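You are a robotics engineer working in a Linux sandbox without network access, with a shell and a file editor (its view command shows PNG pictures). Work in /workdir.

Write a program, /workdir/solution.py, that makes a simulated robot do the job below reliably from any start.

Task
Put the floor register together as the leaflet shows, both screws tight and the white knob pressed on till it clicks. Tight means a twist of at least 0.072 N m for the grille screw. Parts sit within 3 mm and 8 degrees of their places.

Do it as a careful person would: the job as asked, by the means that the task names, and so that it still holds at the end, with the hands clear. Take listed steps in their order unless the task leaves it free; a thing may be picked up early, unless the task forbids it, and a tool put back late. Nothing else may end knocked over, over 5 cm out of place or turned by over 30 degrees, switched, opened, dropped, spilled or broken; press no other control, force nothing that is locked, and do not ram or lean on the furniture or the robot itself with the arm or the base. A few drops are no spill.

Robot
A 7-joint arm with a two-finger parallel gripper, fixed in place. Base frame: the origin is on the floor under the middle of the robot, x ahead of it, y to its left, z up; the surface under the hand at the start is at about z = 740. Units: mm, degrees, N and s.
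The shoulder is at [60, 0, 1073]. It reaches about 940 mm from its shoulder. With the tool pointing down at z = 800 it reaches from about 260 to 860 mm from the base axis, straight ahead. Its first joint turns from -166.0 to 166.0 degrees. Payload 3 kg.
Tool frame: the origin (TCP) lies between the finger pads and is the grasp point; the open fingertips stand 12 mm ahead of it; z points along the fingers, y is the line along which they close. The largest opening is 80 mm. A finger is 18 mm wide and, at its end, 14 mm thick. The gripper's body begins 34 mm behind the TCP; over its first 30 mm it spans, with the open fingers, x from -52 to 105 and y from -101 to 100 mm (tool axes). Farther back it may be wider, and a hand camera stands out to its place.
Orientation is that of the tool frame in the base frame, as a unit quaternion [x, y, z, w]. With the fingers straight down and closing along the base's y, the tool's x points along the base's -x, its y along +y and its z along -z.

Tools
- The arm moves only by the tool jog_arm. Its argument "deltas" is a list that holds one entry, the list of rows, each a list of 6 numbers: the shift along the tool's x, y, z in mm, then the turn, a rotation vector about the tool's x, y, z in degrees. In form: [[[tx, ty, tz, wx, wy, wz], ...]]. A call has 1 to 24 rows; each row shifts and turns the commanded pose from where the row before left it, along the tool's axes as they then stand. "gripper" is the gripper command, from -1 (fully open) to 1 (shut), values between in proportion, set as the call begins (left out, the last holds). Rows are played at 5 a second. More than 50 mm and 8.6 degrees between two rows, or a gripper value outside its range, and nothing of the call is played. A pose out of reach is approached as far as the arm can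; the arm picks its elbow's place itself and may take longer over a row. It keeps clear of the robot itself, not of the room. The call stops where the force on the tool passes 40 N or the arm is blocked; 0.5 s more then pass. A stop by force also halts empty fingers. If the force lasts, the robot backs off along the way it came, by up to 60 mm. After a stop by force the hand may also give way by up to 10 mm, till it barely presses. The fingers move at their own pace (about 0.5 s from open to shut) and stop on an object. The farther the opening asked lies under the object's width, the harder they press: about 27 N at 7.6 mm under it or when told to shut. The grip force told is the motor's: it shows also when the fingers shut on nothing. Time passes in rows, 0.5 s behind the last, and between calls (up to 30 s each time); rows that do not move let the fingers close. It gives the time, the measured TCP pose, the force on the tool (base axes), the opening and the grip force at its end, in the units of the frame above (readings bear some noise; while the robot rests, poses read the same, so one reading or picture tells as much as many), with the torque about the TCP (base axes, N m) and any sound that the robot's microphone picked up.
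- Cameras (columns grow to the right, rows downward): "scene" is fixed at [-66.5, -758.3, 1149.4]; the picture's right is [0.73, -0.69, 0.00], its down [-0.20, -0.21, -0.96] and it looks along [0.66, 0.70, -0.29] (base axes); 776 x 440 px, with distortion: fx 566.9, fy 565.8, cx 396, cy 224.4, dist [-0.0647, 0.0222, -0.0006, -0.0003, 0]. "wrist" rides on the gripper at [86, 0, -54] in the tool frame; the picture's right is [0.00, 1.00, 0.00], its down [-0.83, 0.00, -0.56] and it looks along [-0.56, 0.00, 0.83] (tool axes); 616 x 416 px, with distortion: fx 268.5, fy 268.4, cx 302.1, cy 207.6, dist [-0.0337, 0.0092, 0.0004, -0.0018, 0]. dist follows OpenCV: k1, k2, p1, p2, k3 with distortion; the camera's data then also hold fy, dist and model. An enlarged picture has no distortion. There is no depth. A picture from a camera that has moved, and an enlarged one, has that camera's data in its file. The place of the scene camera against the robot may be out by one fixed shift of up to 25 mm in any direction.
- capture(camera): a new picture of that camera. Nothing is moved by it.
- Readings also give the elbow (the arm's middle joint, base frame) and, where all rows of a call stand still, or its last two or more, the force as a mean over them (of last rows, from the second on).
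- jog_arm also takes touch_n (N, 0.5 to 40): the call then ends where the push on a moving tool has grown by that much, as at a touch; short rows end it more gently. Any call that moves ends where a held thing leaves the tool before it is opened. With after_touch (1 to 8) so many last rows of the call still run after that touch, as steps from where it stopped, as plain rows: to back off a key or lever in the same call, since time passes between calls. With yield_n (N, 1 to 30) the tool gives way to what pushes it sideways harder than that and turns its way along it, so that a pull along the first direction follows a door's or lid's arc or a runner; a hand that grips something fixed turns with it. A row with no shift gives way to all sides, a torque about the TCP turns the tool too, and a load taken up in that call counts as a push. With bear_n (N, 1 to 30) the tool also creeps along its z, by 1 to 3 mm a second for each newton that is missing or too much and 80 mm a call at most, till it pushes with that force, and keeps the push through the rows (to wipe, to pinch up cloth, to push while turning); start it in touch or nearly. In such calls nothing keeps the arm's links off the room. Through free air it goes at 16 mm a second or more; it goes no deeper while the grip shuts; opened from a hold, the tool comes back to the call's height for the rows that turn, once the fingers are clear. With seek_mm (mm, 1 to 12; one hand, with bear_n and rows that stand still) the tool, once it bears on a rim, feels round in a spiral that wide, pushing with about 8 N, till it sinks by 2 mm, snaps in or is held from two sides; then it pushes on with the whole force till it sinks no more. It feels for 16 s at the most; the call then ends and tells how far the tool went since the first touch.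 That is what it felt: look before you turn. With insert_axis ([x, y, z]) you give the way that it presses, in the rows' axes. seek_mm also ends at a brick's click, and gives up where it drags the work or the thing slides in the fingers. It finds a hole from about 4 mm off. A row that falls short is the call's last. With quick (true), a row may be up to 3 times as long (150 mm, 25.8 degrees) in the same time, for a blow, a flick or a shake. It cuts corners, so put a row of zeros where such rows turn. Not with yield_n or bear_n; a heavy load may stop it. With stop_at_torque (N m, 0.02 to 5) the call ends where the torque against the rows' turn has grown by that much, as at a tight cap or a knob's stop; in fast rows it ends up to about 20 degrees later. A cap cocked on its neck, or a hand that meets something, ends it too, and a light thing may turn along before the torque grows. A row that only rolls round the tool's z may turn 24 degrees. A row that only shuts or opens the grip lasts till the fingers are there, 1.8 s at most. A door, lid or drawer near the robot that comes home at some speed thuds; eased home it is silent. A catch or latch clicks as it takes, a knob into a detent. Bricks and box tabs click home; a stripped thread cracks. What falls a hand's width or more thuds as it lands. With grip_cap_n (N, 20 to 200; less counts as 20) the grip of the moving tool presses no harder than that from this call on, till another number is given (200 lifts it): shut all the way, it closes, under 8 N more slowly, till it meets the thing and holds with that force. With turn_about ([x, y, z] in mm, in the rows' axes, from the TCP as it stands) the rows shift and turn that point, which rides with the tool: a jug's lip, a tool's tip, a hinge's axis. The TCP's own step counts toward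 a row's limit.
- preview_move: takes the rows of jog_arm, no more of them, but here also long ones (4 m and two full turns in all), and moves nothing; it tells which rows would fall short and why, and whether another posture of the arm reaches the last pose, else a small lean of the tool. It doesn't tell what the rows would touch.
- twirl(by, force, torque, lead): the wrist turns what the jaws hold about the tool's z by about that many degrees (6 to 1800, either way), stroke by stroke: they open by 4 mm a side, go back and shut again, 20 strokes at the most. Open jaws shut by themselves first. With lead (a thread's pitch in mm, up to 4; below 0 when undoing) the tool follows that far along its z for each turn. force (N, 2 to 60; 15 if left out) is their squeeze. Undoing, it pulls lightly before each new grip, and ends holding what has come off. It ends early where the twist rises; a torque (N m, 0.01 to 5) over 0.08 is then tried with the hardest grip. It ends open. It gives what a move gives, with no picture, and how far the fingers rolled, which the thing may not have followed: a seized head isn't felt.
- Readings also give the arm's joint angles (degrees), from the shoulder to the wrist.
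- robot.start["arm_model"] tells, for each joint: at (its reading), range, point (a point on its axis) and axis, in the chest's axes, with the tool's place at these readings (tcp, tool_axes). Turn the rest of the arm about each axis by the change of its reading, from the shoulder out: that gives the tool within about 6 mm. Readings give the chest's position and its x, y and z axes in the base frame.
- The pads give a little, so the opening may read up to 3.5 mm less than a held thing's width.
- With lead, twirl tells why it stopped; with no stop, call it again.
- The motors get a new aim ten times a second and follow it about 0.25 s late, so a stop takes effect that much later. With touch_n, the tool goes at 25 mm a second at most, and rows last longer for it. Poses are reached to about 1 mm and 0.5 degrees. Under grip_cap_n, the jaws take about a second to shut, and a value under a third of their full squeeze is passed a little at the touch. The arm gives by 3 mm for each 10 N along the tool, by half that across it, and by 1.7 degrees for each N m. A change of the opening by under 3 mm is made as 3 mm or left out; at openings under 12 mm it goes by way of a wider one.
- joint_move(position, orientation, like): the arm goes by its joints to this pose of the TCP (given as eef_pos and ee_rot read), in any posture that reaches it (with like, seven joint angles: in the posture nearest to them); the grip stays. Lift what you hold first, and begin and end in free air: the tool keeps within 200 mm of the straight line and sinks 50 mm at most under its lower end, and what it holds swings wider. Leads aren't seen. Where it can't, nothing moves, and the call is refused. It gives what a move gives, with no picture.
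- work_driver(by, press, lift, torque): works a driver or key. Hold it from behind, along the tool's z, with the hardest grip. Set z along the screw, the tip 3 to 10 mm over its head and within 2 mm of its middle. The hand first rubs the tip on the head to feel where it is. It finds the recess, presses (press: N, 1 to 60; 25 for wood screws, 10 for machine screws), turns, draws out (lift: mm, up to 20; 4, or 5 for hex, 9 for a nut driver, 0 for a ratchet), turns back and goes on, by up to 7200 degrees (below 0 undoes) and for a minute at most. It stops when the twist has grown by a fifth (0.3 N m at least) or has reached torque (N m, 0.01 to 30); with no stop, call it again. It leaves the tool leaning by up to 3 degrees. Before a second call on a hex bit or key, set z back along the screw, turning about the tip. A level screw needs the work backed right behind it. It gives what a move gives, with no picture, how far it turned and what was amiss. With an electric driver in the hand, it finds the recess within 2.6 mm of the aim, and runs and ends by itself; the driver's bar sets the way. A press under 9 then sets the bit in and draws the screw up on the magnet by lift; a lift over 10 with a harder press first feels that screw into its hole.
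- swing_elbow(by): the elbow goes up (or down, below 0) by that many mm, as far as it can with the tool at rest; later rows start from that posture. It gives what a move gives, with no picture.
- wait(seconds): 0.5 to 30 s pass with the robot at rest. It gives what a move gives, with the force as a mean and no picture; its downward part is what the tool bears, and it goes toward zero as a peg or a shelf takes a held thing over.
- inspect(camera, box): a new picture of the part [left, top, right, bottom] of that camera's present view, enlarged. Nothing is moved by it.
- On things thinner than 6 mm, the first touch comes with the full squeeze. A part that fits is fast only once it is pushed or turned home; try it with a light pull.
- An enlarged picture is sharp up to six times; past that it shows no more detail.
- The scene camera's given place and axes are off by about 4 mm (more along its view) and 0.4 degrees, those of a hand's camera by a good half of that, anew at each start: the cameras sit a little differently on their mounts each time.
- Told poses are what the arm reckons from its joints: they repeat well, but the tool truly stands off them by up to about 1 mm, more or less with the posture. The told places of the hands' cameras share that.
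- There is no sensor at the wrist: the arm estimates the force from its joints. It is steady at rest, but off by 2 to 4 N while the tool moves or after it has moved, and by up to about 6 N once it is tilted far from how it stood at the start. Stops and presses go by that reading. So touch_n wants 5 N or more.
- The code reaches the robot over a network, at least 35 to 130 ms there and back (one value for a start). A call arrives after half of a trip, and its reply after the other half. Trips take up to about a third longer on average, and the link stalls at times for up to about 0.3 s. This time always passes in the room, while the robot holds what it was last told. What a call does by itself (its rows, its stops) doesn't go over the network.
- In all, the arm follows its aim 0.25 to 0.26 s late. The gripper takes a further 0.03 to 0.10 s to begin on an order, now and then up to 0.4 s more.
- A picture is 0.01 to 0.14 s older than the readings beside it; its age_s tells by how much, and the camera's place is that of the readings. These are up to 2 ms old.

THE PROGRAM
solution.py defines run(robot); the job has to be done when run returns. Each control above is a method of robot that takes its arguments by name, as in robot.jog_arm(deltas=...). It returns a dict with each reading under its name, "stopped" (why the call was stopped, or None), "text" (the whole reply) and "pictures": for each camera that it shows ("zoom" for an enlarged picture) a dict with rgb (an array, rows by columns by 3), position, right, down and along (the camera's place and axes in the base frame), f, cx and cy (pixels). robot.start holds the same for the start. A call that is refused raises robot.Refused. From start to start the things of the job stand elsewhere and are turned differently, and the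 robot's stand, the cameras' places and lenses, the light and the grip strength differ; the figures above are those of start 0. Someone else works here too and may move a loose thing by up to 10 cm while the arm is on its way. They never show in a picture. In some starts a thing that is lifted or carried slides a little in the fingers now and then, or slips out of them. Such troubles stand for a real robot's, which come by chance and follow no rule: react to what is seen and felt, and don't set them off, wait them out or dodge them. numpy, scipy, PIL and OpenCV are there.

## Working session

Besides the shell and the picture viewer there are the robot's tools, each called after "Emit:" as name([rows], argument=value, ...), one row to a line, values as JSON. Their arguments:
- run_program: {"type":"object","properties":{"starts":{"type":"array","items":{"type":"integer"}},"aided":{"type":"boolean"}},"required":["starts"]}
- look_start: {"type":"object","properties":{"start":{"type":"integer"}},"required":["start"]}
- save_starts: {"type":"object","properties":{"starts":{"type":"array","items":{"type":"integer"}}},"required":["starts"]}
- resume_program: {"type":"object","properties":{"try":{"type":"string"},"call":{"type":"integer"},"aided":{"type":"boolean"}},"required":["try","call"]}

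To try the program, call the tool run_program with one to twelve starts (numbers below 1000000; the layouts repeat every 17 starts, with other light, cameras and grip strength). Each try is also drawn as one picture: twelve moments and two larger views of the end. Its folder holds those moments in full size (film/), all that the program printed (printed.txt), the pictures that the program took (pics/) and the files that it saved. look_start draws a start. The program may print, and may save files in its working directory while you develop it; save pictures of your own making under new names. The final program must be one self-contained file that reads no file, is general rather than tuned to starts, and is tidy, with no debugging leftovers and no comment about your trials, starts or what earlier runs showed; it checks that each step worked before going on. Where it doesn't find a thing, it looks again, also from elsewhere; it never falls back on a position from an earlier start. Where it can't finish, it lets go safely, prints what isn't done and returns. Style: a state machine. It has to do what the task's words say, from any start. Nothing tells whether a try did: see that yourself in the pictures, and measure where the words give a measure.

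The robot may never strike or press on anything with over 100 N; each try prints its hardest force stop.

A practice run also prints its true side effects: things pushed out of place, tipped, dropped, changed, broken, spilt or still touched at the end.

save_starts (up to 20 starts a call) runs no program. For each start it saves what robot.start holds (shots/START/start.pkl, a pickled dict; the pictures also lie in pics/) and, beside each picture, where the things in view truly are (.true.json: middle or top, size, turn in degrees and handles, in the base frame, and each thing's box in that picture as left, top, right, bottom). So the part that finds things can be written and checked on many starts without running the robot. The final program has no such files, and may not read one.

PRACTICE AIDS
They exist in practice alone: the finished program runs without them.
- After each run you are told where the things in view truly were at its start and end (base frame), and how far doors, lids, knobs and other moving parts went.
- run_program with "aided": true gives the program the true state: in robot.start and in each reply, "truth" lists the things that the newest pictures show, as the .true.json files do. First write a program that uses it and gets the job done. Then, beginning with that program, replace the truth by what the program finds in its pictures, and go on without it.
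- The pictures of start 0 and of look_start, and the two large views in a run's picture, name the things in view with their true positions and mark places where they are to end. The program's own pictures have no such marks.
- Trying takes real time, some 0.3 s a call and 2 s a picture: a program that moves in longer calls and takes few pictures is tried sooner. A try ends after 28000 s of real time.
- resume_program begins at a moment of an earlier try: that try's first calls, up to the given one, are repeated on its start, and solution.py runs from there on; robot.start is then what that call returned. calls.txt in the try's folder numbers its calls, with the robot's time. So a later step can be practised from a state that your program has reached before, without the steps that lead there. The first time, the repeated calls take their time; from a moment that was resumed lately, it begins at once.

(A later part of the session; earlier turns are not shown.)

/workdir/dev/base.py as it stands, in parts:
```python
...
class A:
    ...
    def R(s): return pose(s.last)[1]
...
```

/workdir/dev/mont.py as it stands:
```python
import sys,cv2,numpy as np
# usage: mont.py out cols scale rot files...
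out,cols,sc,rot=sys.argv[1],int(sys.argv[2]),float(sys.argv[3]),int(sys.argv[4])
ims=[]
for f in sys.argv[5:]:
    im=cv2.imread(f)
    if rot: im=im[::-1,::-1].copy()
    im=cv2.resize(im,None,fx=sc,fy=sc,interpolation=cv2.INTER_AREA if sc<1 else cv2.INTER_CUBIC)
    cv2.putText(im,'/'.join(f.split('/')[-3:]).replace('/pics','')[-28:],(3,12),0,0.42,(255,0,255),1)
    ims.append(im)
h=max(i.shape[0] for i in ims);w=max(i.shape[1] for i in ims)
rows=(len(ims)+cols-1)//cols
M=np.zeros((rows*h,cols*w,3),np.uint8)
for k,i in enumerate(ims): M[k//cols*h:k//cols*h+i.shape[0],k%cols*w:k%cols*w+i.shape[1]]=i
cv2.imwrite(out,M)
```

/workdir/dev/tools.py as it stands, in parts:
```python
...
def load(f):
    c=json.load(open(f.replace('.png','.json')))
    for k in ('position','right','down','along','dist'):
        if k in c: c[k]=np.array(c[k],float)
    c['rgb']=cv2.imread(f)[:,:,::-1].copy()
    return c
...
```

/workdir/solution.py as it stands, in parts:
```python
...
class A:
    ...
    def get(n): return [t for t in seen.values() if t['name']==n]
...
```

```bash
cd /workdir; ls runs; ls runs/019_start1 runs/019_start1/pics; python3 -c "
import pickle
for s in (1,9,11,14):
    d=pickle.load(open(f'runs/019_start{s}/data.pkl','rb'))
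    print(s,[l['tag'] for l in d['log']])
    if s==1:
        for t in d['truth']: print(t)
        print(d['log'][0]['cam'], d['log'][2]['cam'])
"
```

```text
002_start1
003_start0
004_start0
005_start0
006_start0
007_start0
008_start0
009_start0
010_start0
011_start0
012_start0
013_start0
014_start0
015_start0
016_start0
017_start0
018_start0
019_start1
019_start11
019_start14
019_start3
019_start5
019_start9
runs/019_start1:
calls.txt
data.pkl
film
film.png
pics
printed.txt
solution.py

runs/019_start1/pics:
000_scene.json
000_scene.png
000_wrist.json
000_wrist.png
004_wrist.json
004_wrist.png
008_wrist.json
008_wrist.png
011_zoom.json
011_zoom.png
015_wrist.json
015_wrist.png
019_wrist.json
019_wrist.png
022_wrist.json
022_wrist.png
026_wrist.json
026_wrist.png
030_wrist.json
030_wrist.png
033_wrist.json
033_wrist.png
037_wrist.json
037_wrist.png
041_wrist.json
041_wrist.png
044_zoom.json
044_zoom.png
048_zoom.json
048_zoom.png
051_zoom.json
051_zoom.png
055_zoom.json
055_zoom.png
058_zoom.json
058_zoom.png
062_zoom.json
062_zoom.png
065_zoom.json
065_zoom.png
069_zoom.json
069_zoom.png
073_zoom.json
073_zoom.png
076_zoom.json
076_zoom.png
080_zoom.json
080_zoom.png
084_zoom.json
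084_zoom.png
087_zoom.json
087_zoom.png
091_zoom.json
091_zoom.png
094_zoom.json
094_zoom.png
099_zoom.json
099_zoom.png
104_zoom.json
104_zoom.png
1 ['over', 'over', 'frame', 'cal', 'cal', 'cal', 'cal', 'cal', 'cal', 'survey', 'survey', 'tile', 'tile', 'tile', 'grille', 'ghalf', 'ghalf', 'screw', 'screw', 'screw', 'screw', 'screw', 'screw', 'tie bar', 'slide knob', 'cross screwdriver', 'louver', 'louver']
{'name': 'louver', 'centre': [400.0, 294.0, 750.0], 'size': [40.0, 102.0, 21.0], 'yaw': -92.0, 'tilt': 0, 'foot_top_z': [740.0, 761.0]}
{'name': 'louver', 'centre': [406.0, 361.0, 750.0], 'size': [40.0, 102.0, 21.0], 'yaw': -91.0, 'tilt': 0, 'foot_top_z': [740.0, 761.0]}
{'name': 'louver', 'centre': [402.0, 431.0, 750.0], 'size': [40.0, 102.0, 21.0], 'yaw': -89.0, 'tilt': 0, 'foot_top_z': [740.0, 761.0]}
{'name': 'louver', 'centre': [390.0, 535.0, 750.0], 'size': [40.0, 102.0, 21.0], 'yaw': -15.0, 'tilt': 0, 'foot_top_z': [740.0, 761.0]}
{'name': 'louver', 'centre': [563.0, 535.0, 750.0], 'size': [40.0, 102.0, 21.0], 'yaw': -54.0, 'tilt': 0, 'foot_top_z': [740.0, 761.0]}
{'name': 'louver', 'centre': [639.0, 315.0, 750.0], 'size': [40.0, 102.0, 21.0], 'yaw': -173.0, 'tilt': 0, 'foot_top_z': [740.0, 761.0]}
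{'name': 'louver', 'centre': [524.0, 323.0, 750.0], 'size': [40.0, 102.0, 21.0], 'yaw': 179.0, 'tilt': 0, 'foot_top_z': [740.0, 761.0]}
{'name': 'tie bar', 'centre': [565.0, -329.0, 772.0], 'size': [276.0, 4.0, 54.0], 'yaw': -91.0, 'tilt': 0, 'foot_top_z': [745.0, 798.0]}
{'name': 'floor grille', 'centre': [354.0, 72.0, 745.0], 'size': [350.0, 138.0, 11.0], 'yaw': -88.0, 'tilt': 0, 'foot_top_z': [740.0, 751.0]}
{'name': 'grille screw', 'centre': [464.0, -22.0, 743.0], 'size': [9.0, 9.0, 20.0], 'yaw': -169.0, 'tilt': 81, 'foot_top_z': [736.0, 751.0]}
{'name': 'grille screw', 'centre': [616.0, -395.0, 743.0], 'size': [9.0, 9.0, 20.0], 'yaw': -72.0, 'tilt': 81, 'foot_top_z': [736.0, 750.0]}
{'name': 'slide knob', 'centre': [724.0, -288.0, 749.0], 'size': [20.0, 20.0, 18.0], 'yaw': 21.0, 'tilt': 0, 'foot_top_z': [740.0, 758.0]}
{'name': 'register frame', 'centre': [545.0, 50.0, 768.0], 'size': [346.0, 110.0, 56.0], 'yaw': -90.0, 'tilt': 0, 'foot_top_z': [740.0, 796.0]}
{'name': 'leaflet', 'centre': [795.0, 43.0, 873.0], 'size': [420.0, 193.0, 265.0], 'yaw': -91.0, 'tilt': 0, 'foot_top_z': [740.0, 1005.0]}
{'name': 'screw block', 'centre': [490.0, -240.0, 749.0], 'size': [90.0, 36.0, 19.0], 'yaw': -90.0, 'tilt': 0, 'foot_top_z': [740.0, 759.0]}
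{'name': 'slotted block', 'centre': [565.0, -329.0, 749.0], 'size': [240.0, 40.0, 18.0], 'yaw': -91.0, 'tilt': 0, 'foot_top_z': [740.0, 758.0]}
{'name': 'cross screwdriver', 'centre': [329.0, -291.0, 755.0], 'size': [204.0, 34.0, 31.0], 'yaw': -85.0, 'tilt': 0, 'foot_top_z': [740.0, 771.0], 'handles': [[324.0, -235.0, 755.0]]}
{'position': array([ 426.6,  243.3, 1299.8]), 'right': array([-0.4932,  0.87  , -0.001 ]), 'down': array([ 8.700e-01,  4.932e-01, -5.000e-04]), 'along': array([ 1.0e-04, -1.2e-03, -1.0e+00]), 'f': 268.5, 'cx': 302.1, 'cy': 207.6, 'fy': 268.4, 'dist': array([-0.0337,  0.0092,  0.0004, -0.0018,  0.    ]), 'model': 'radial', 'age_s': 0.079} {'position': array([ 546. ,   49.8, 1095.9]), 'right': array([ 0.0016,  1.    , -0.0021]), 'down': array([ 1.    , -0.0016,  0.0023]), 'along': array([ 0.0023, -0.0021, -1.    ]), 'f': 477.3, 'cx': 305.9, 'cy': 209.8, 'age_s': 0.095}
9 ['over', 'over', 'frame', 'cal', 'cal', 'cal', 'cal', 'cal', 'cal', 'survey', 'survey', 'tile', 'tile', 'tile', 'grille', 'ghalf', 'ghalf', 'screw', 'screw', 'screw', 'screw', 'screw', 'screw', 'tie bar', 'slide knob', 'cross screwdriver', 'louver', 'louver']
11 ['over', 'over', 'frame', 'cal', 'cal', 'cal', 'cal', 'cal', 'cal', 'survey', 'survey', 'tile', 'tile', 'tile', 'grille', 'ghalf', 'ghalf', 'screw', 'screw', 'screw', 'screw', 'screw', 'screw', 'tie bar', 'slide knob', 'cross screwdriver', 'louver', 'louver']
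14 ['over', 'over', 'frame', 'cal', 'cal', 'cal', 'cal', 'cal', 'cal', 'survey', 'survey', 'tile', 'tile', 'tile', 'grille', 'ghalf', 'ghalf', 'screw', 'screw', 'screw', 'screw', 'screw', 'screw', 'tie bar', 'slide knob', 'cross screwdriver', 'louver', 'louver']
```

View /workdir/start0/pics/000_scene.png

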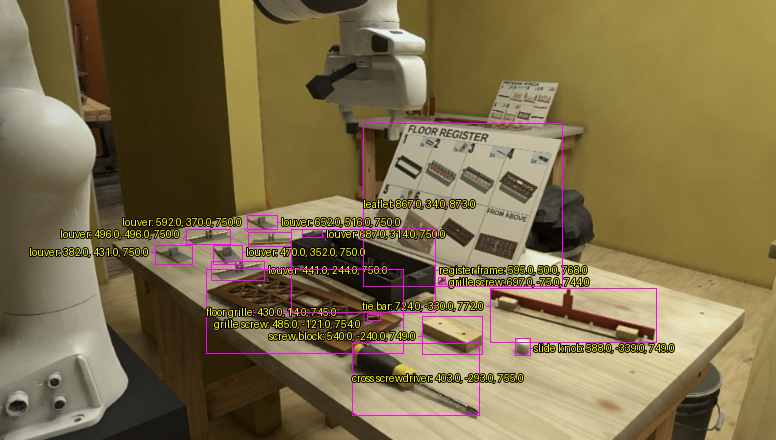

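```bash
cd /workdir; mkdir -p tmp; python3 dev/mont.py tmp/a.png 3 0.85 1 $(for s in 1 9 11 14 3 5; do ls runs/019_start$s/pics/*.png | sed -n 3,4p; done)
```

```text
(no output)
```

View /workdir/tmp/a.png

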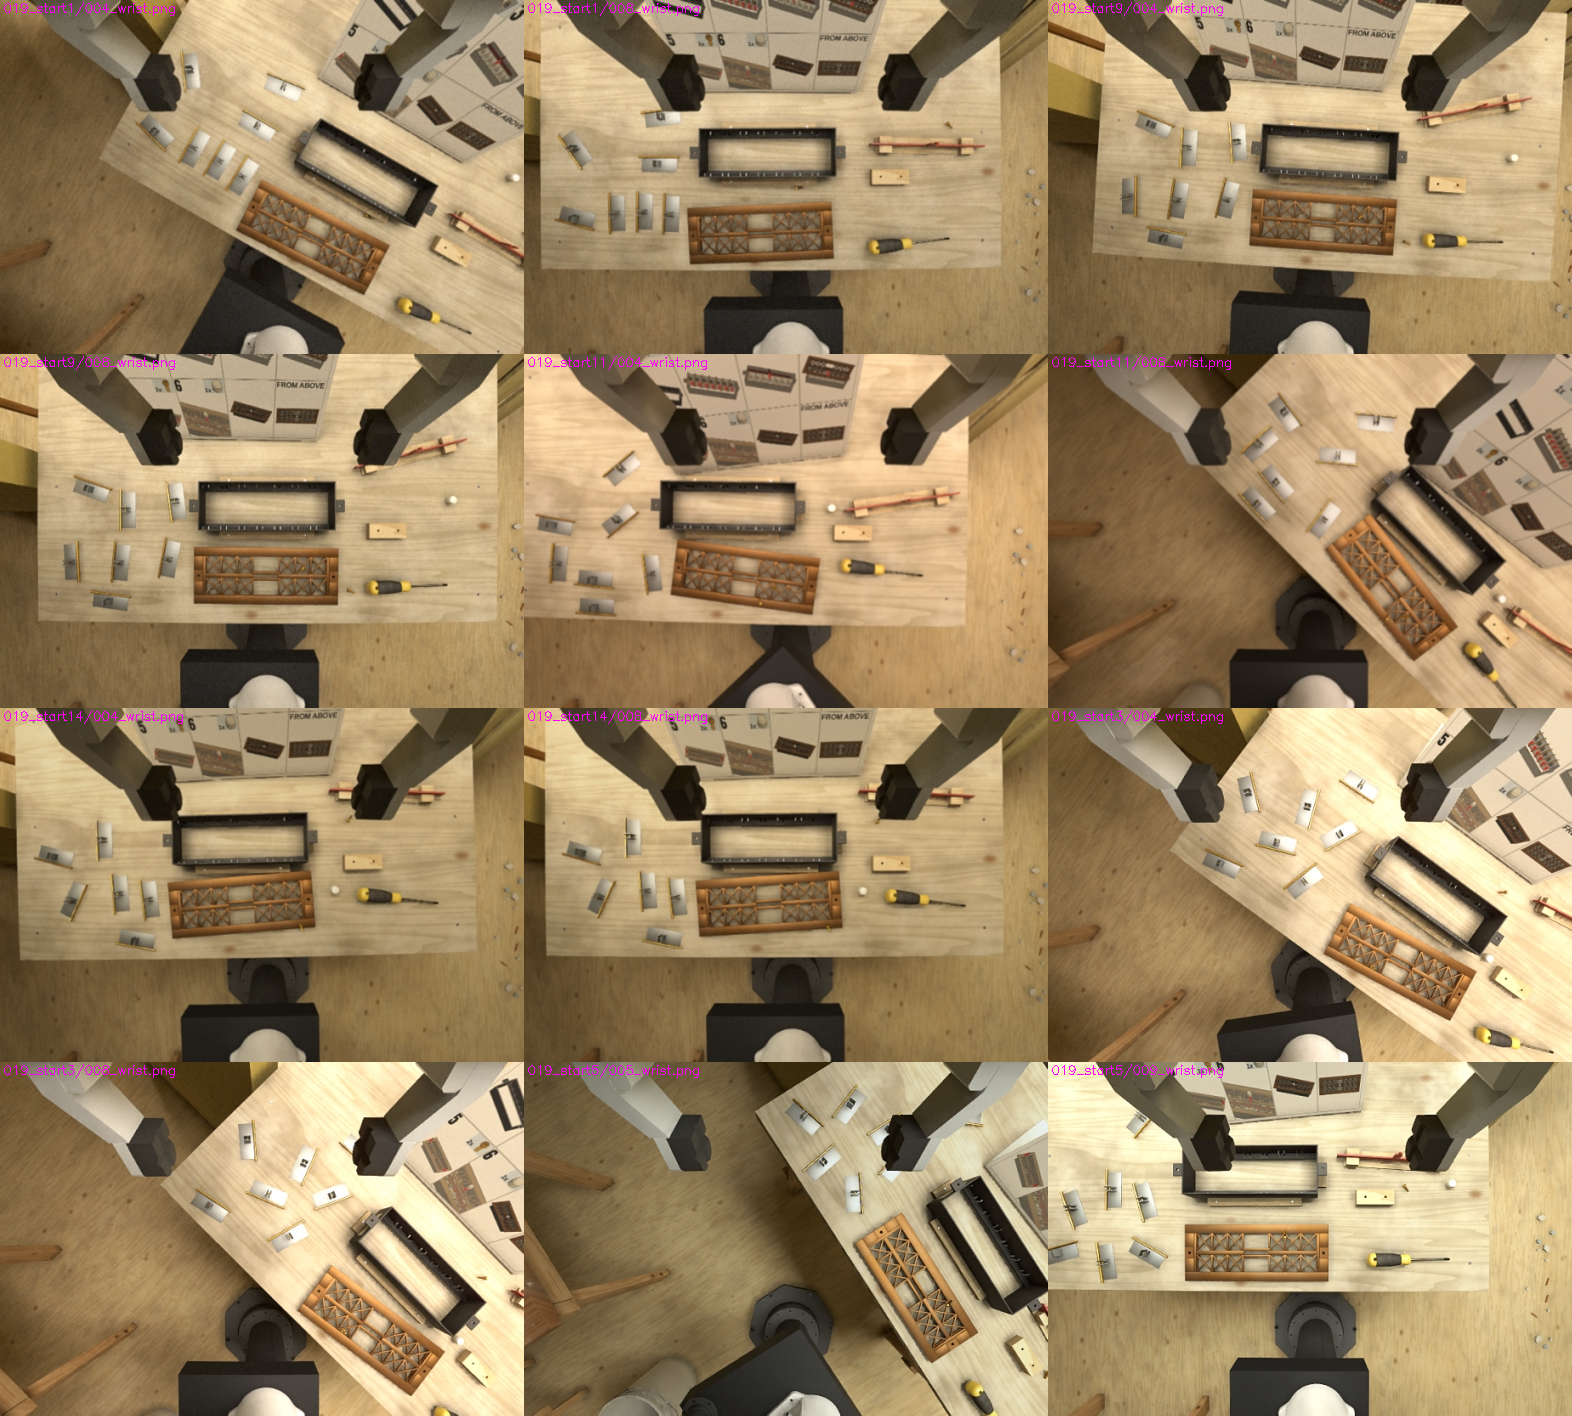

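```bash
cd /workdir; python3 dev/mont.py tmp/a.png 3 0.85 1 $(ls runs/019_start9/pics/*.png | sed -n 5,16p); python3 dev/mont.py tmp/b.png 3 0.85 1 $(ls runs/019_start9/pics/*.png | sed -n 17,30p)
```

```text
(no output)
```

View /workdir/tmp/a.png

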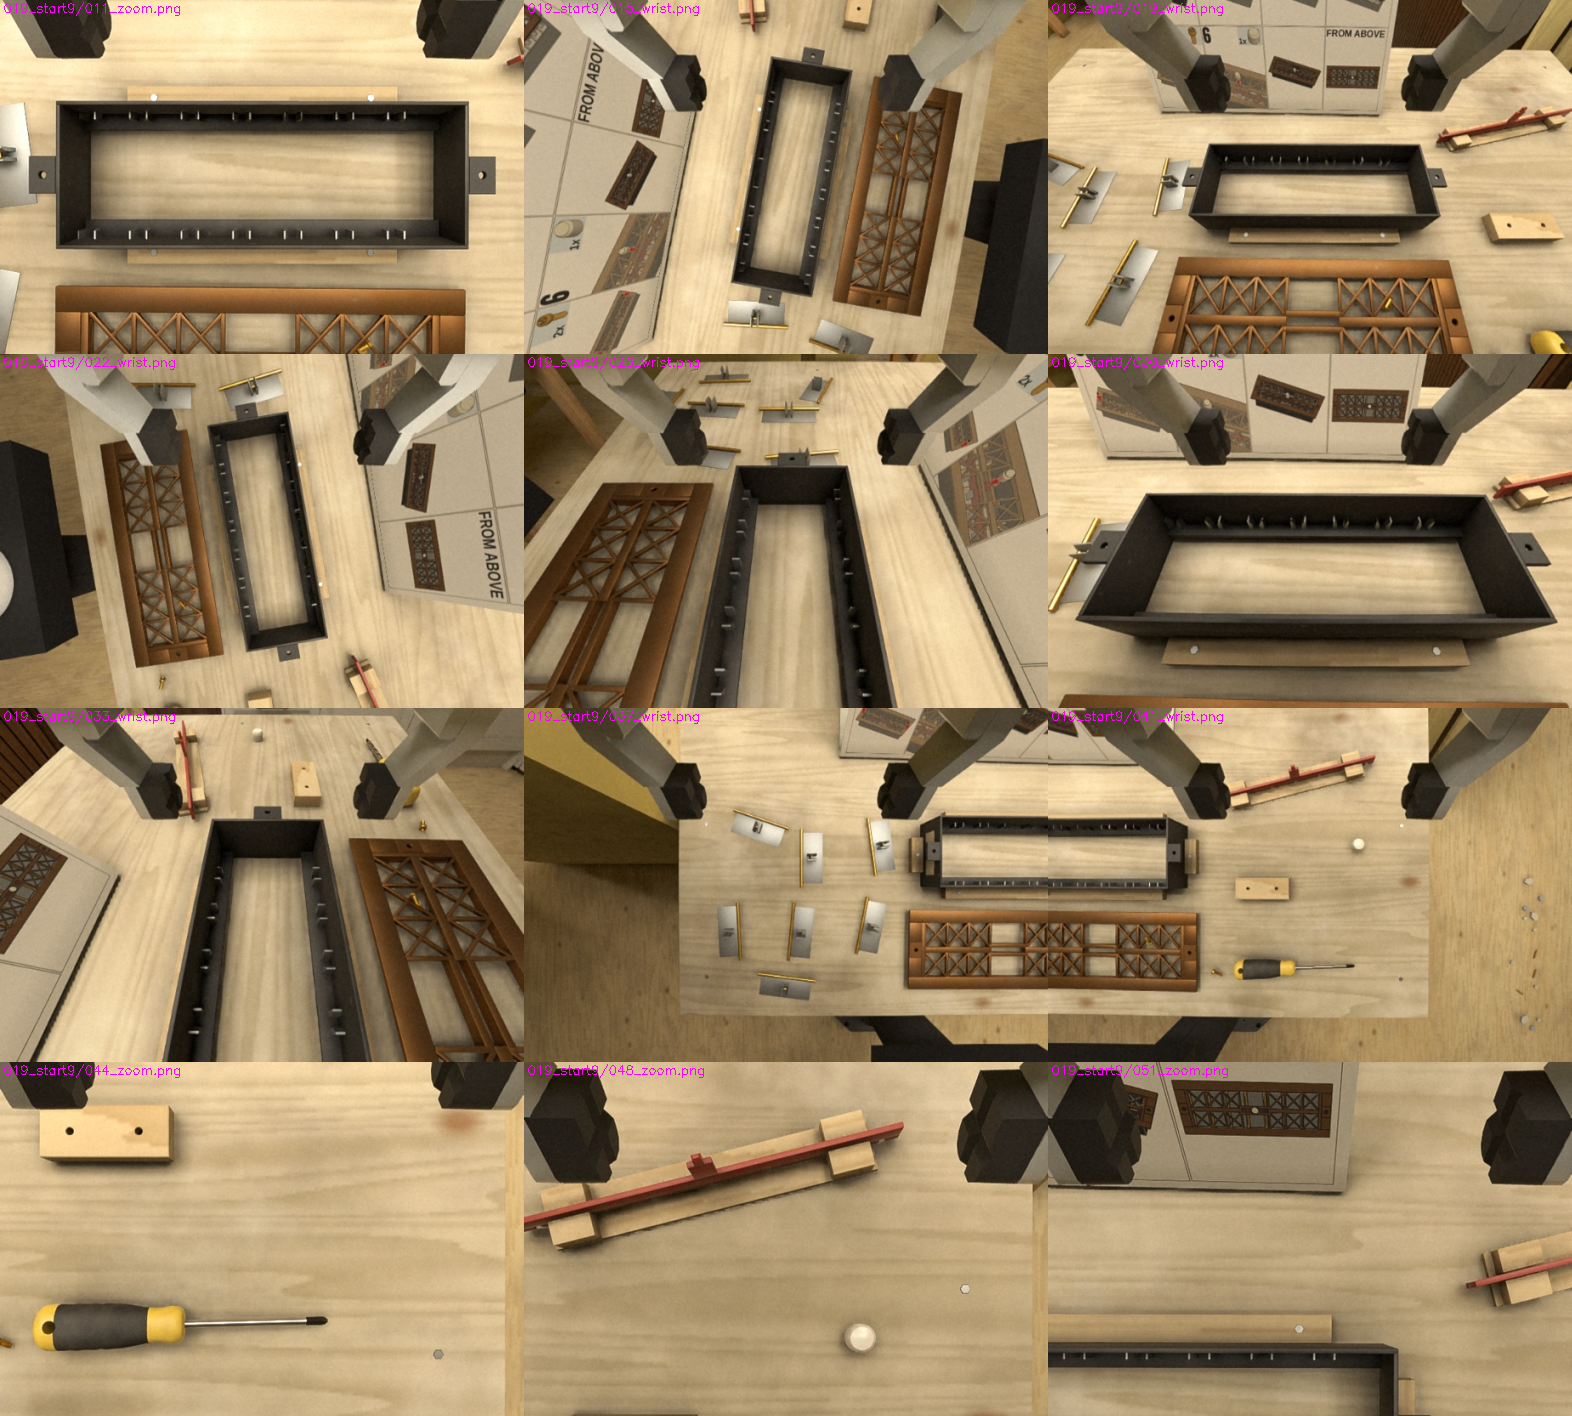

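View /workdir/tmp/b.png

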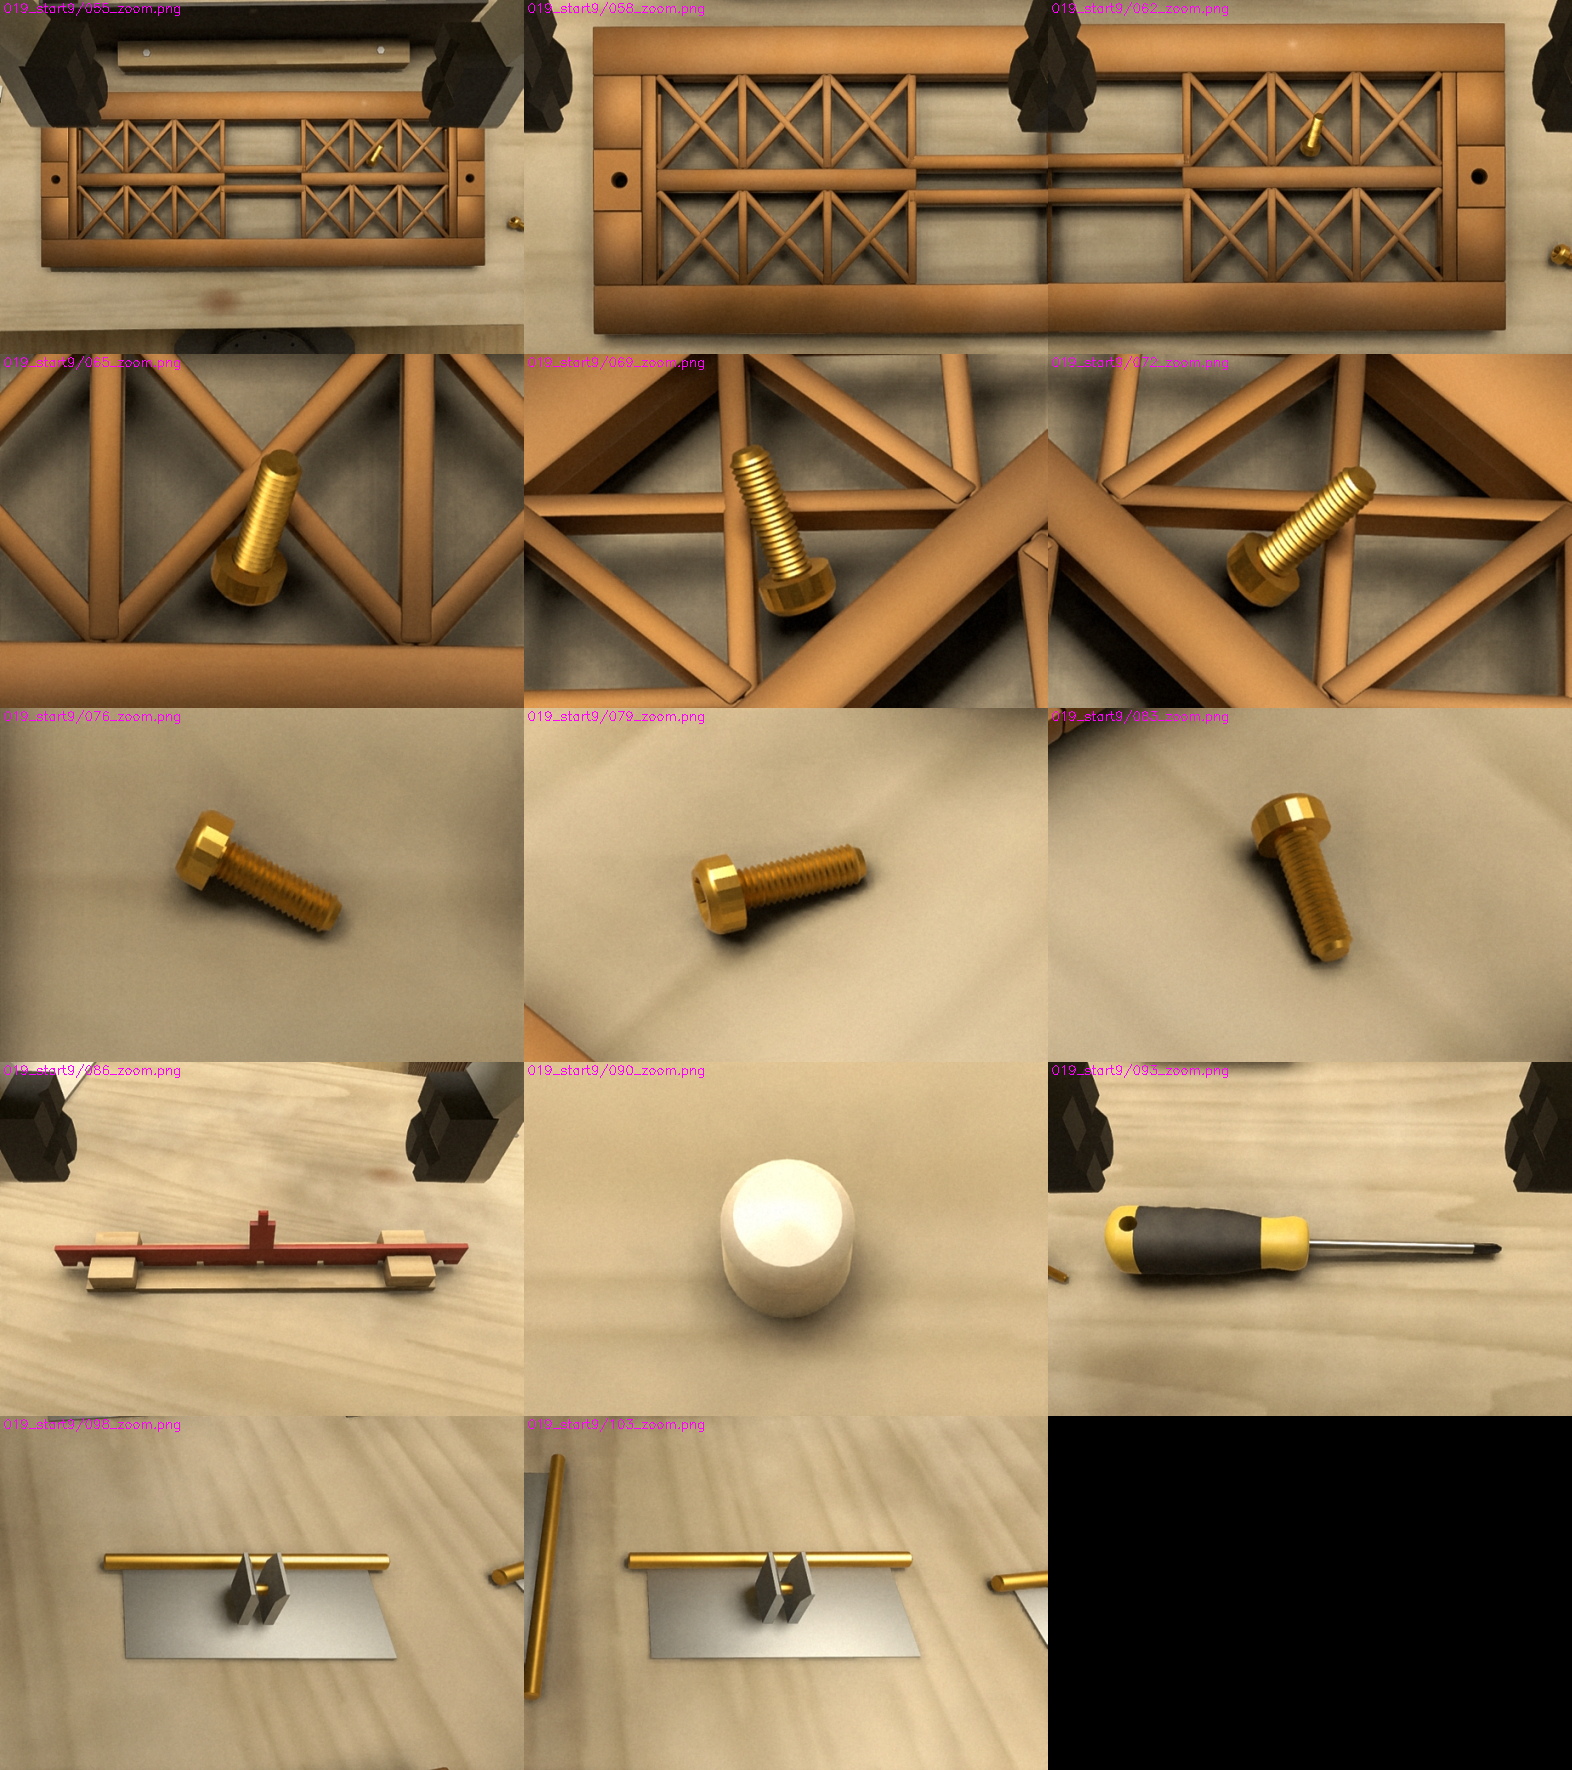

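```bash
cd /workdir; python3 dev/mont.py tmp/a.png 4 0.64 1 $(for s in 1 11 14 3; do ls runs/019_start$s/pics/*.png | sed -n 18,25p; done); python3 - <<'E'
import json,glob,numpy as np,math
for s in range(17):
    T={}
    for f in glob.glob(f'shots/{s}/**/*.true.json',recursive=True):
        d=json.load(open(f))
        for t in (d if isinstance(d,list) else d.get('things',d.get('truth',[]))):
            T[(t['name'],tuple(t.get('centre',t.get('top',()))))]=t
    F=[t for t in T.values() if t['name']=='register frame']
    if F: fo=np.array(F[0]['centre'][:2]); fy=F[0]['yaw']
    else:
        B=[t for t in T.values() if t['name']=='screw block']
        if not B: print(s,'?');continue
        fy=B[0]['yaw']; c,sn=math.cos(math.radians(fy)),math.sin(math.radians(fy)); fo=np.array(B[0]['centre'][:2])-np.array([[c,-sn],[sn,c]])@[290,-55]
    c,sn=math.cos(math.radians(fy)),math.sin(math.radians(fy)); R=np.array([[c,-sn],[sn,c]])
    out=f'{s} F{fo.round()} {fy:.0f}: '
    for n in ('floor grille','grille screw','slide knob','tie bar','cross screwdriver','leaflet'):
        for t in T.values():
            if t['name']==n:
                q=R.T@(np.array(t['centre'][:2])-fo); out+=f"{n.split()[-1][:6]}({q[0]:.0f},{q[1]:.0f},y{(t['yaw']-fy+180)%360-180:.0f}"+(f",z{t['centre'][2]-740:.0f},t{t['tilt']}" if 'screw' in n.split() else '')+") "
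    print(out)
E
```

```text
0 F[595.  50.] -90: grille(36,-165,y8) screw(125,102,y-82,z4,t81) screw(171,-110,y-150,z14,t79) knob(389,-7,y-154) bar(380,129,y12) screwd(343,-192,y7) leafle(16,272,y1) 
1 F[545.  50.] -90: grille(-22,-191,y2) screw(72,-81,y-79,z3,t81) screw(445,71,y18,z3,t81) knob(338,179,y111) bar(379,20,y-1) 
2 F[545. 150.] -90: grille(16,-173,y5) screw(437,137,y69,z3,t81) screw(339,102,y174,z3,t81) knob(390,-126,y46) bar(362,26,y-4) screwd(372,-189,y7) 
3 F[ 421. -350.] -135: grille(40,-173,y7) screw(-9,-220,y168,z10,t180) screw(148,115,y159,z3,t81) knob(208,-38,y-7) bar(355,164,y9) 
4 F[595.  50.] -90: grille(38,-179,y-6) screw(211,-13,y-178,z3,t81) knob(308,3,y-107) bar(351,74,y-6) screwd(351,-215,y-6) 
5 ?
6 ?
7 F[491. 421.] -45: grille(35,-162,y-4) screw(428,-70,y-91,z3,t81) knob(341,122,y-79) bar(327,51,y1) 
8 F[545.   0.] -90: grille(-5,-171,y-1) screw(65,123,y-3,z3,t81) screw(217,-150,y26,z3,t81) knob(174,104,y144) bar(366,37,y-16) screwd(312,-226,y-12) leafle(5,264,y0) 
9 F[545.   0.] -90: grille(-2,-165,y-1) screw(88,-147,y39,z11,t142) screw(207,-205,y-85,z3,t81) knob(452,19,y78) bar(345,131,y14) leafle(-83,265,y-1) 
10 ?
11 F[ 491. -279.] -135: grille(32,-166,y-7) screw(71,-221,y56,z14,t76) screw(106,-194,y-41,z9,t39) knob(238,2,y97) bar(406,21,y10) screwd(366,-144,y-7) leafle(52,203,y7) 
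12 ?
13 F[545. 100.] -90: grille(39,-165,y-7) screw(428,-155,y-16,z3,t81) knob(311,229,y-74) bar(358,56,y5) screwd(351,-204,y-1) 
14 F[595.  50.] -90: grille(-5,-152,y3) screw(140,-212,y-54,z13,t71) screw(265,53,y-5,z3,t81) knob(222,-121,y127) bar(351,112,y-3) screwd(379,-146,y-8) leafle(8,255,y1) 
15 F[545.  50.] -90: grille(5,-176,y3) screw(423,-60,y-15,z3,t81) screw(138,100,y-96,z3,t81) knob(362,204,y-77) bar(396,37,y0) screwd(334,-208,y16) 
16 F[545. 200.] -90: grille(12,-182,y-1) screw(181,-109,y75,z3,t81) screw(73,-202,y-174,z14,t76) knob(396,-107,y85) bar(352,39,y-1) leafle(98,236,y1) 
```

View /workdir/tmp/a.png

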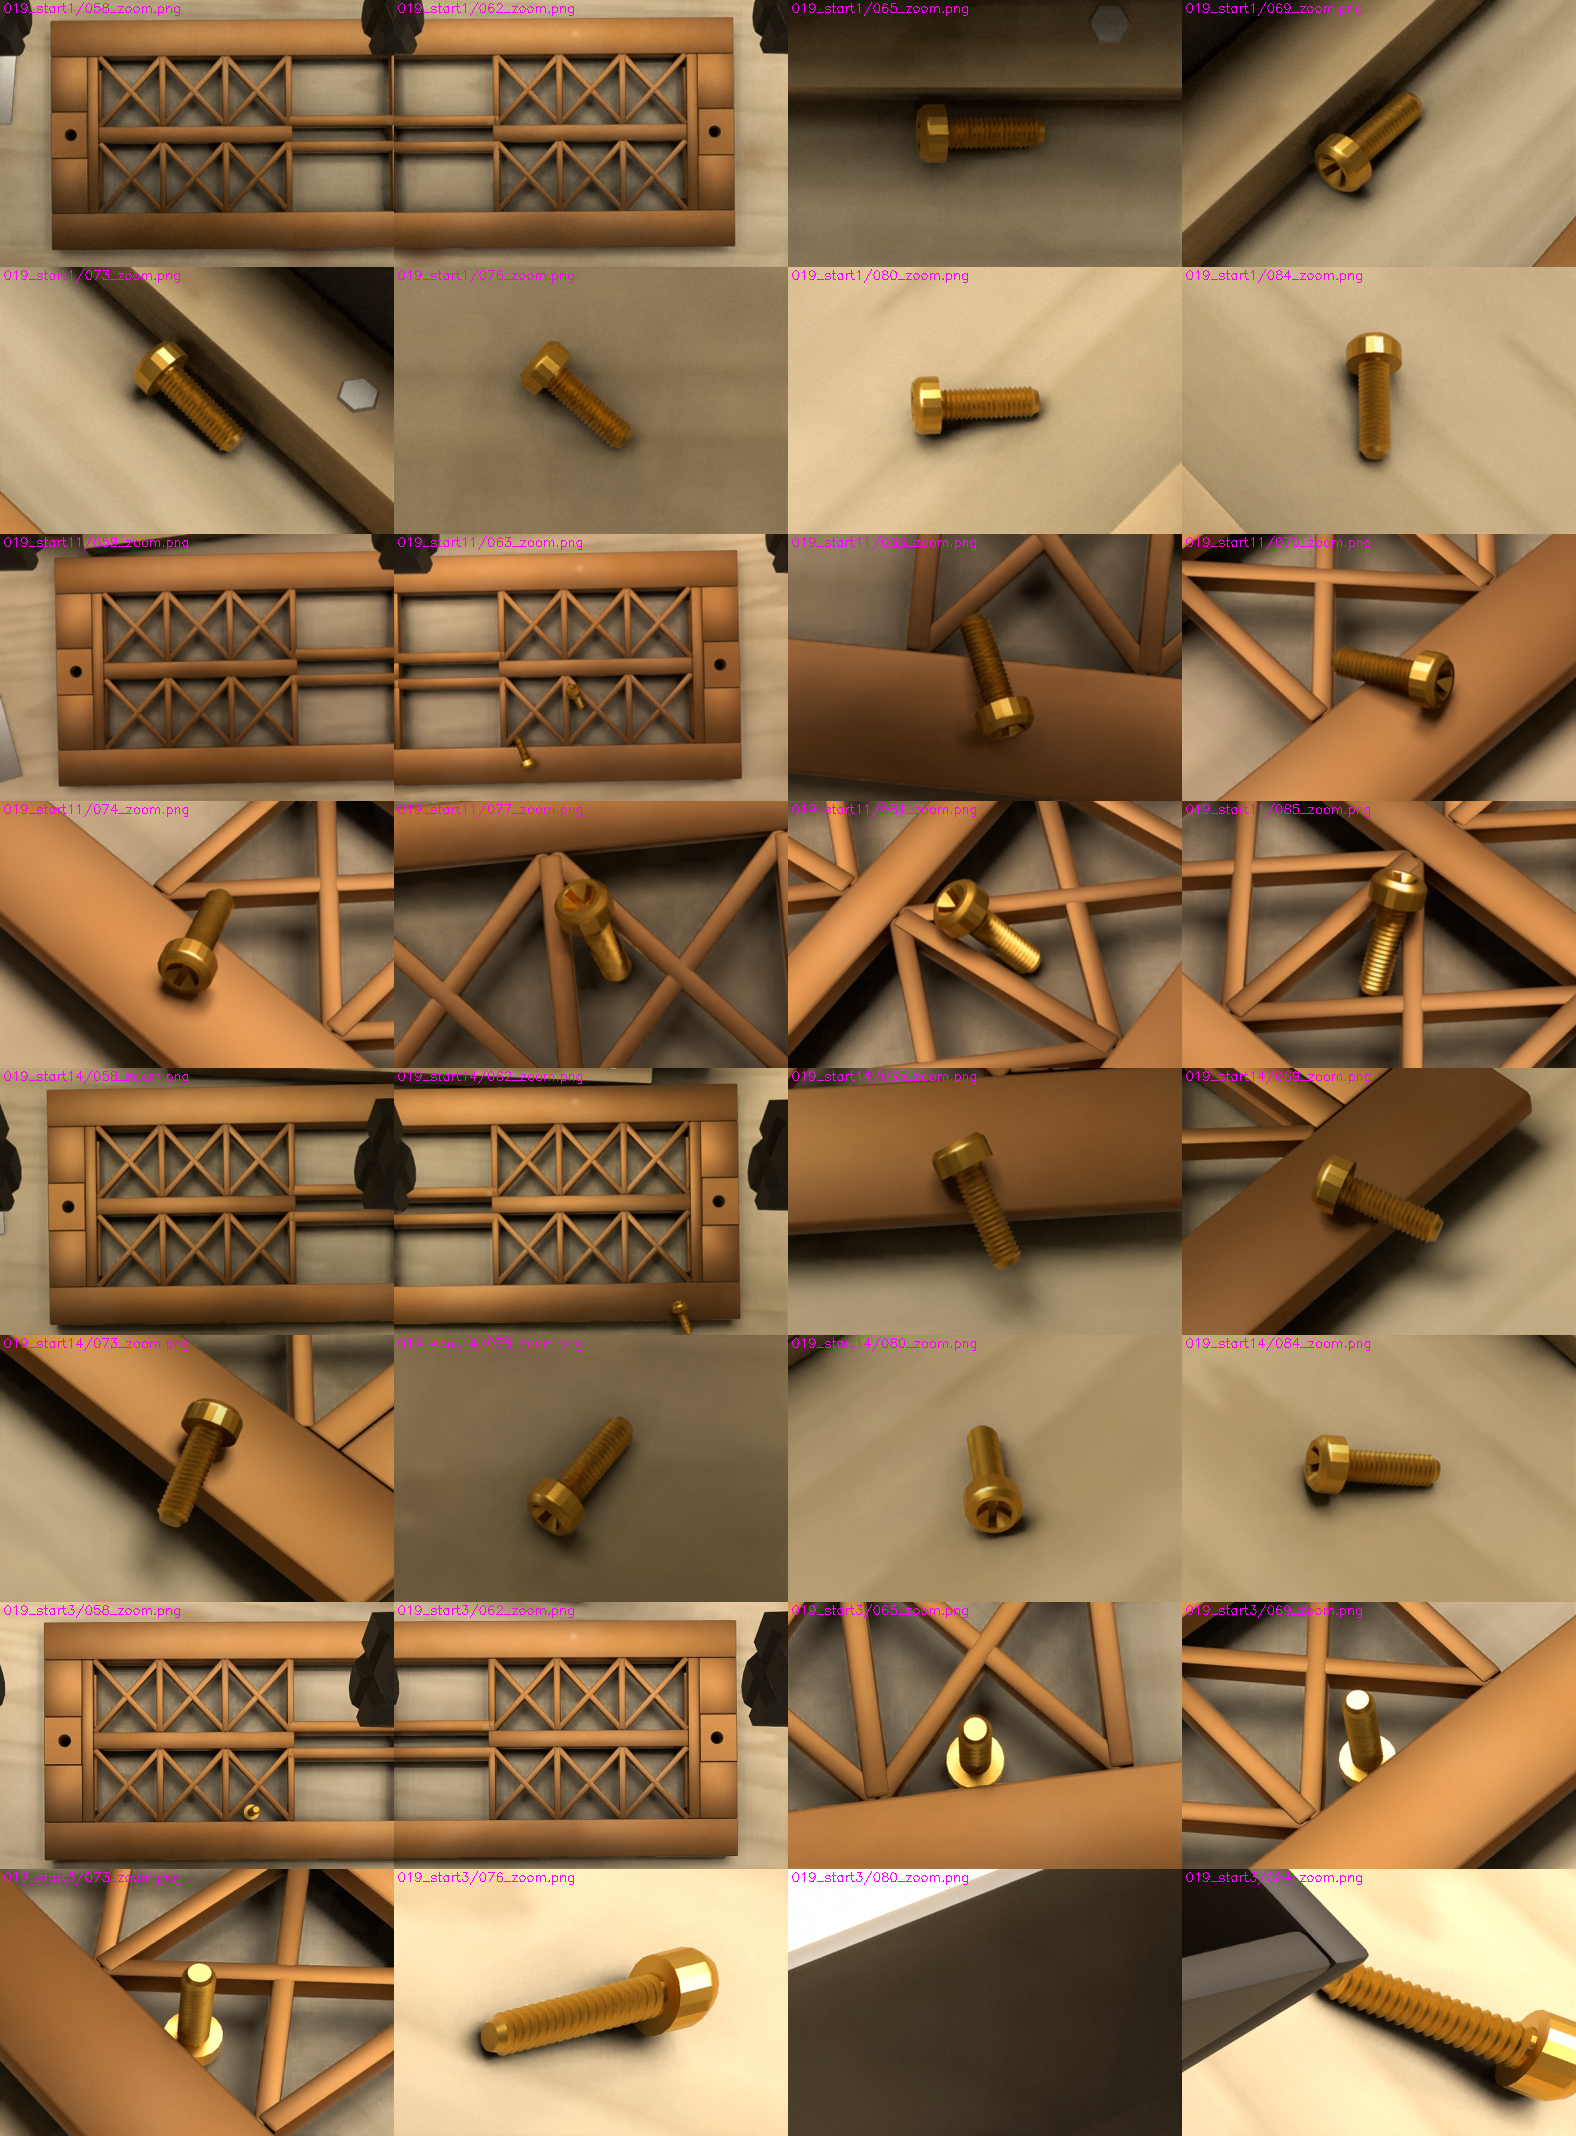

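```bash
cd /workdir; cut -c1-400 runs/019_start3/printed.txt | head -30; sed -n 70,90p runs/019_start3/calls.txt | cut -c1-200; python3 - <<'E'
import pickle,numpy as np
from scipy.spatial.transform import Rotation as Rot
np.set_printoptions(precision=2,suppress=True,linewidth=160)
for s in (1,11):
    d=pickle.load(open(f'runs/019_start{s}/data.pkl','rb'))
    for l in d['log'][:16]:
        R=Rot.from_quat(l['rot']).as_matrix(); c=l['cam']
        Rc=np.stack([c['right'],c['down'],c['along']],1)
        print(s,l['tag'],R.T@(c['position']-l['eef']),Rot.from_matrix(R.T@Rc).as_euler('zyx',degrees=True),l['eef'],l['width'],np.array(l['joints']).round())
E
```

```text
Traceback (most recent call last):
  File "solution.py", line 103, in run
    for t in get(n): V(n,t['centre'],260,face if n=='slide knob' else t['yaw']+90,60 if n=='tie bar' else 80,h)
                     ~^^^^^^^^^^^^^^^^^^^^^^^^^^^^^^^^^^^^^^^^^^^^^^^^^^^^^^^^^^^^^^^^^^^^^^^^^^^^^^^^^^^^^^^^^
  File "solution.py", line 84, in V
    def V(tag,T,dist,yaw,elev,half=None): note(view(a,T,dist,yaw,elev,half),tag)
                                               ~~~~^^^^^^^^^^^^^^^^^^^^^^^^
  File "solution.py", line 72, in view
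    return a.zoom(T,half)
           ~~~~~~^^^^^^^^
  File "solution.py", line 54, in zoom
    return s.r.inspect(camera='wrist',box=[int(max(0,u-h)),int(max(0,v-h*H/W)),int(min(W,u+h)),int(min(H,v+h*H/W))])
           ~~~~~~~~~~~^^^^^^^^^^^^^^^^^^^^^^^^^^^^^^^^^^^^^^^^^^^^^^^^^^^^^^^^^^^^^^^^^^^^^^^^^^^^^^^^^^^^^^^^^^^^^^
Refused: -1026 is not a number from 0 to 616
70 83.6 s inspect
71 84.8 s jog_arm
72 85.8 s wait
1 over [ 84.87  -0.26 -55.15] [ 90.08 -34.14   0.07] [460.6, 262.9, 1206.5] 80.0 [ 33.  10.  -1.  84.   2. 120.   3.]
1 over [ 84.97   0.41 -55.08] [ 90.12 -34.27   0.1 ] [530.5, 0.8, 1206.7] 80.0 [ 14.   8. -15.  86.   1. 120.  -1.]
1 frame [ 84.83   0.57 -54.89] [ 90.04 -34.21   0.1 ] [585.5, 49.1, 1002.9] 80.0 [ 17.  22. -15.  97.   7.  96.   0.]
1 cal [ 85.71   0.66 -54.47] [ 89.98 -34.29  -0.06] [551.6, 10.0, 1002.6] 80.0 [ 13.   2. -22. 128.  36.  68.  52.]
1 cal [ 84.75   0.35 -54.54] [ 90.   -34.21   0.05] [476.6, 49.6, 995.0] 80.0 [ 20. -14. -13. 145.  -4.  53.  10.]
1 cal [ 85.32  -0.96 -54.79] [ 89.99 -34.12  -0.03] [551.9, 89.1, 1003.6] 80.0 [ 28.   6.  -8. 121. -30.  74. -46.]
1 cal [ 85.6   -0.54 -54.4 ] [ 90.16 -34.18   0.12] [545.3, 109.0, 890.4] 80.0 [ 19.   9.  -6. 138.   2.  33. -78.]
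1 cal [ 84.9    0.27 -54.6 ] [ 90.13 -34.24   0.14] [544.9, 49.5, 890.4] 80.0 [ 27.   8. -20. 140.   5.  33.   2.]
1 cal [ 85.6   0.9 -54.4] [ 90.16 -34.3    0.06] [544.6, -10.2, 890.6] 80.0 [ 30.   8. -30. 140.   7.  33.  83.]
1 survey [ 84.89   0.01 -54.95] [ 90.03 -34.2   -0.01] [535.5, 429.3, 1047.4] 80.0 [ 39.  38.  -6.  66.  22. 105.  34.]
1 survey [ 84.91   0.48 -54.84] [ 90.21 -34.2    0.17] [535.3, -330.6, 1046.3] 80.0 [ -3.  30. -33.  85.  -4.  98. -36.]
1 tile [ 84.99   0.35 -54.78] [ 90.08 -34.21   0.14] [455.8, -350.9, 976.2] 80.0 [ -2.  23. -36. 106.  -7.  82. -37.]
1 tile [ 84.85   0.25 -54.79] [ 90.08 -34.27   0.06] [646.9, -350.5, 976.1] 80.0 [-19.  68. -26.  26.   6. 118. -34.]
1 tile [ 85.02   0.49 -55.  ] [ 90.22 -34.21   0.13] [686.8, -50.3, 976.6] 80.0 [  6.  46. -16.  63.   7. 106.  -9.]
1 grille [ 84.81   0.24 -55.06] [ 90.04 -34.27   0.05] [365.8, 73.6, 987.7] 80.0 [ 24. -13. -13. 144.   3.  82.   9.]
1 ghalf [ 85.23   0.05 -55.14] [ 90.06 -34.28   0.05] [362.4, 161.6, 917.7] 80.0 [ 29.  -1.  -7. 143.  12.  71.  13.]
11 over [ 86.32   0.47 -54.61] [ 89.88 -34.17   0.01] [380.3, -370.5, 1206.5] 80.1 [-46.  12.  -2.  81.  -2. 121.  -5.]
11 over [ 85.7    0.79 -54.6 ] [ 89.96 -34.11  -0.05] [530.6, -1.4, 1206.7] 80.1 [-18.   9.  20.  86.  -2. 120.   2.]
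11 frame [ 85.89   0.39 -53.86] [ 90.04 -34.22  -0.03] [520.1, -306.4, 1003.0] 80.1 [-39.  26.   4.  90.   4.  97.   9.]
11 cal [ 86.09  -0.7  -54.08] [ 89.95 -34.35  -0.02] [468.2, -312.3, 1003.0] 80.1 [-43.   4.  -4. 126.  38.  64.  56.]
11 cal [ 86.38   0.49 -54.55] [ 89.92 -34.2    0.04] [442.8, -230.4, 995.3] 80.1 [-33.  -9.   2. 140.   2.  53.  13.]
11 cal [ 85.59   0.4  -54.56] [ 89.89 -34.23  -0.07] [524.3, -255.9, 1002.8] 80.1 [-30.  13.  11. 112. -30.  79. -42.]
11 cal [ 85.51   0.66 -54.73] [ 89.87 -34.2   -0.03] [533.0, -237.2, 890.3] 80.1 [-40.  13.  13. 131.  -6.  36. -68.]
11 cal [ 86.43   0.7  -54.62] [ 89.89 -34.2   -0.02] [490.7, -279.5, 890.0] 80.1 [-33.  11.  -0. 134.   0.  35.  12.]
11 cal [ 85.77  -0.61 -54.4 ] [ 89.99 -34.22   0.03] [448.5, -321.8, 890.6] 80.1 [-26.  10. -13. 136.   4.  34.  92.]
11 survey [ 86.27   0.45 -54.36] [ 89.92 -34.16  -0.05] [750.1, -6.6, 1045.2] 80.1 [-13.  61.  17.  28.   9. 117.  47.]
11 survey [ 86.1    0.38 -54.29] [ 89.98 -34.14   0.05] [205.6, -536.9, 1045.3] 80.1 [-63.  23.  -8.  90. -11.  98. -24.]
11 tile [ 86.05   0.09 -54.21] [ 89.97 -34.15   0.02] [136.2, -493.5, 975.3] 80.1 [-65.  16. -11. 111. -14.  83. -25.]
11 tile [ 86.53   0.13 -53.81] [ 89.97 -34.2   -0.  ] [281.6, -641.6, 975.6] 80.1 [-64.  66.  -9.  26.  -6. 119. -26.]
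11 tile [ 86.26   0.35 -54.22] [ 90.1  -34.26   0.05] [523.8, -460.2, 975.6] 80.1 [-42.  54.  -6.  48.   4. 112.  -1.]
11 grille [ 86.1    0.18 -54.03] [ 90.06 -34.25   0.02] [362.0, -203.8, 985.4] 80.1 [-33.  -4.  -5. 135.   8.  82.  11.]
11 ghalf [ 86.26   0.04 -54.05] [ 89.92 -34.25  -0.03] [432.1, -150.7, 915.5] 80.1 [-28.   7.  -0. 133.  14.  72.  16.]
```

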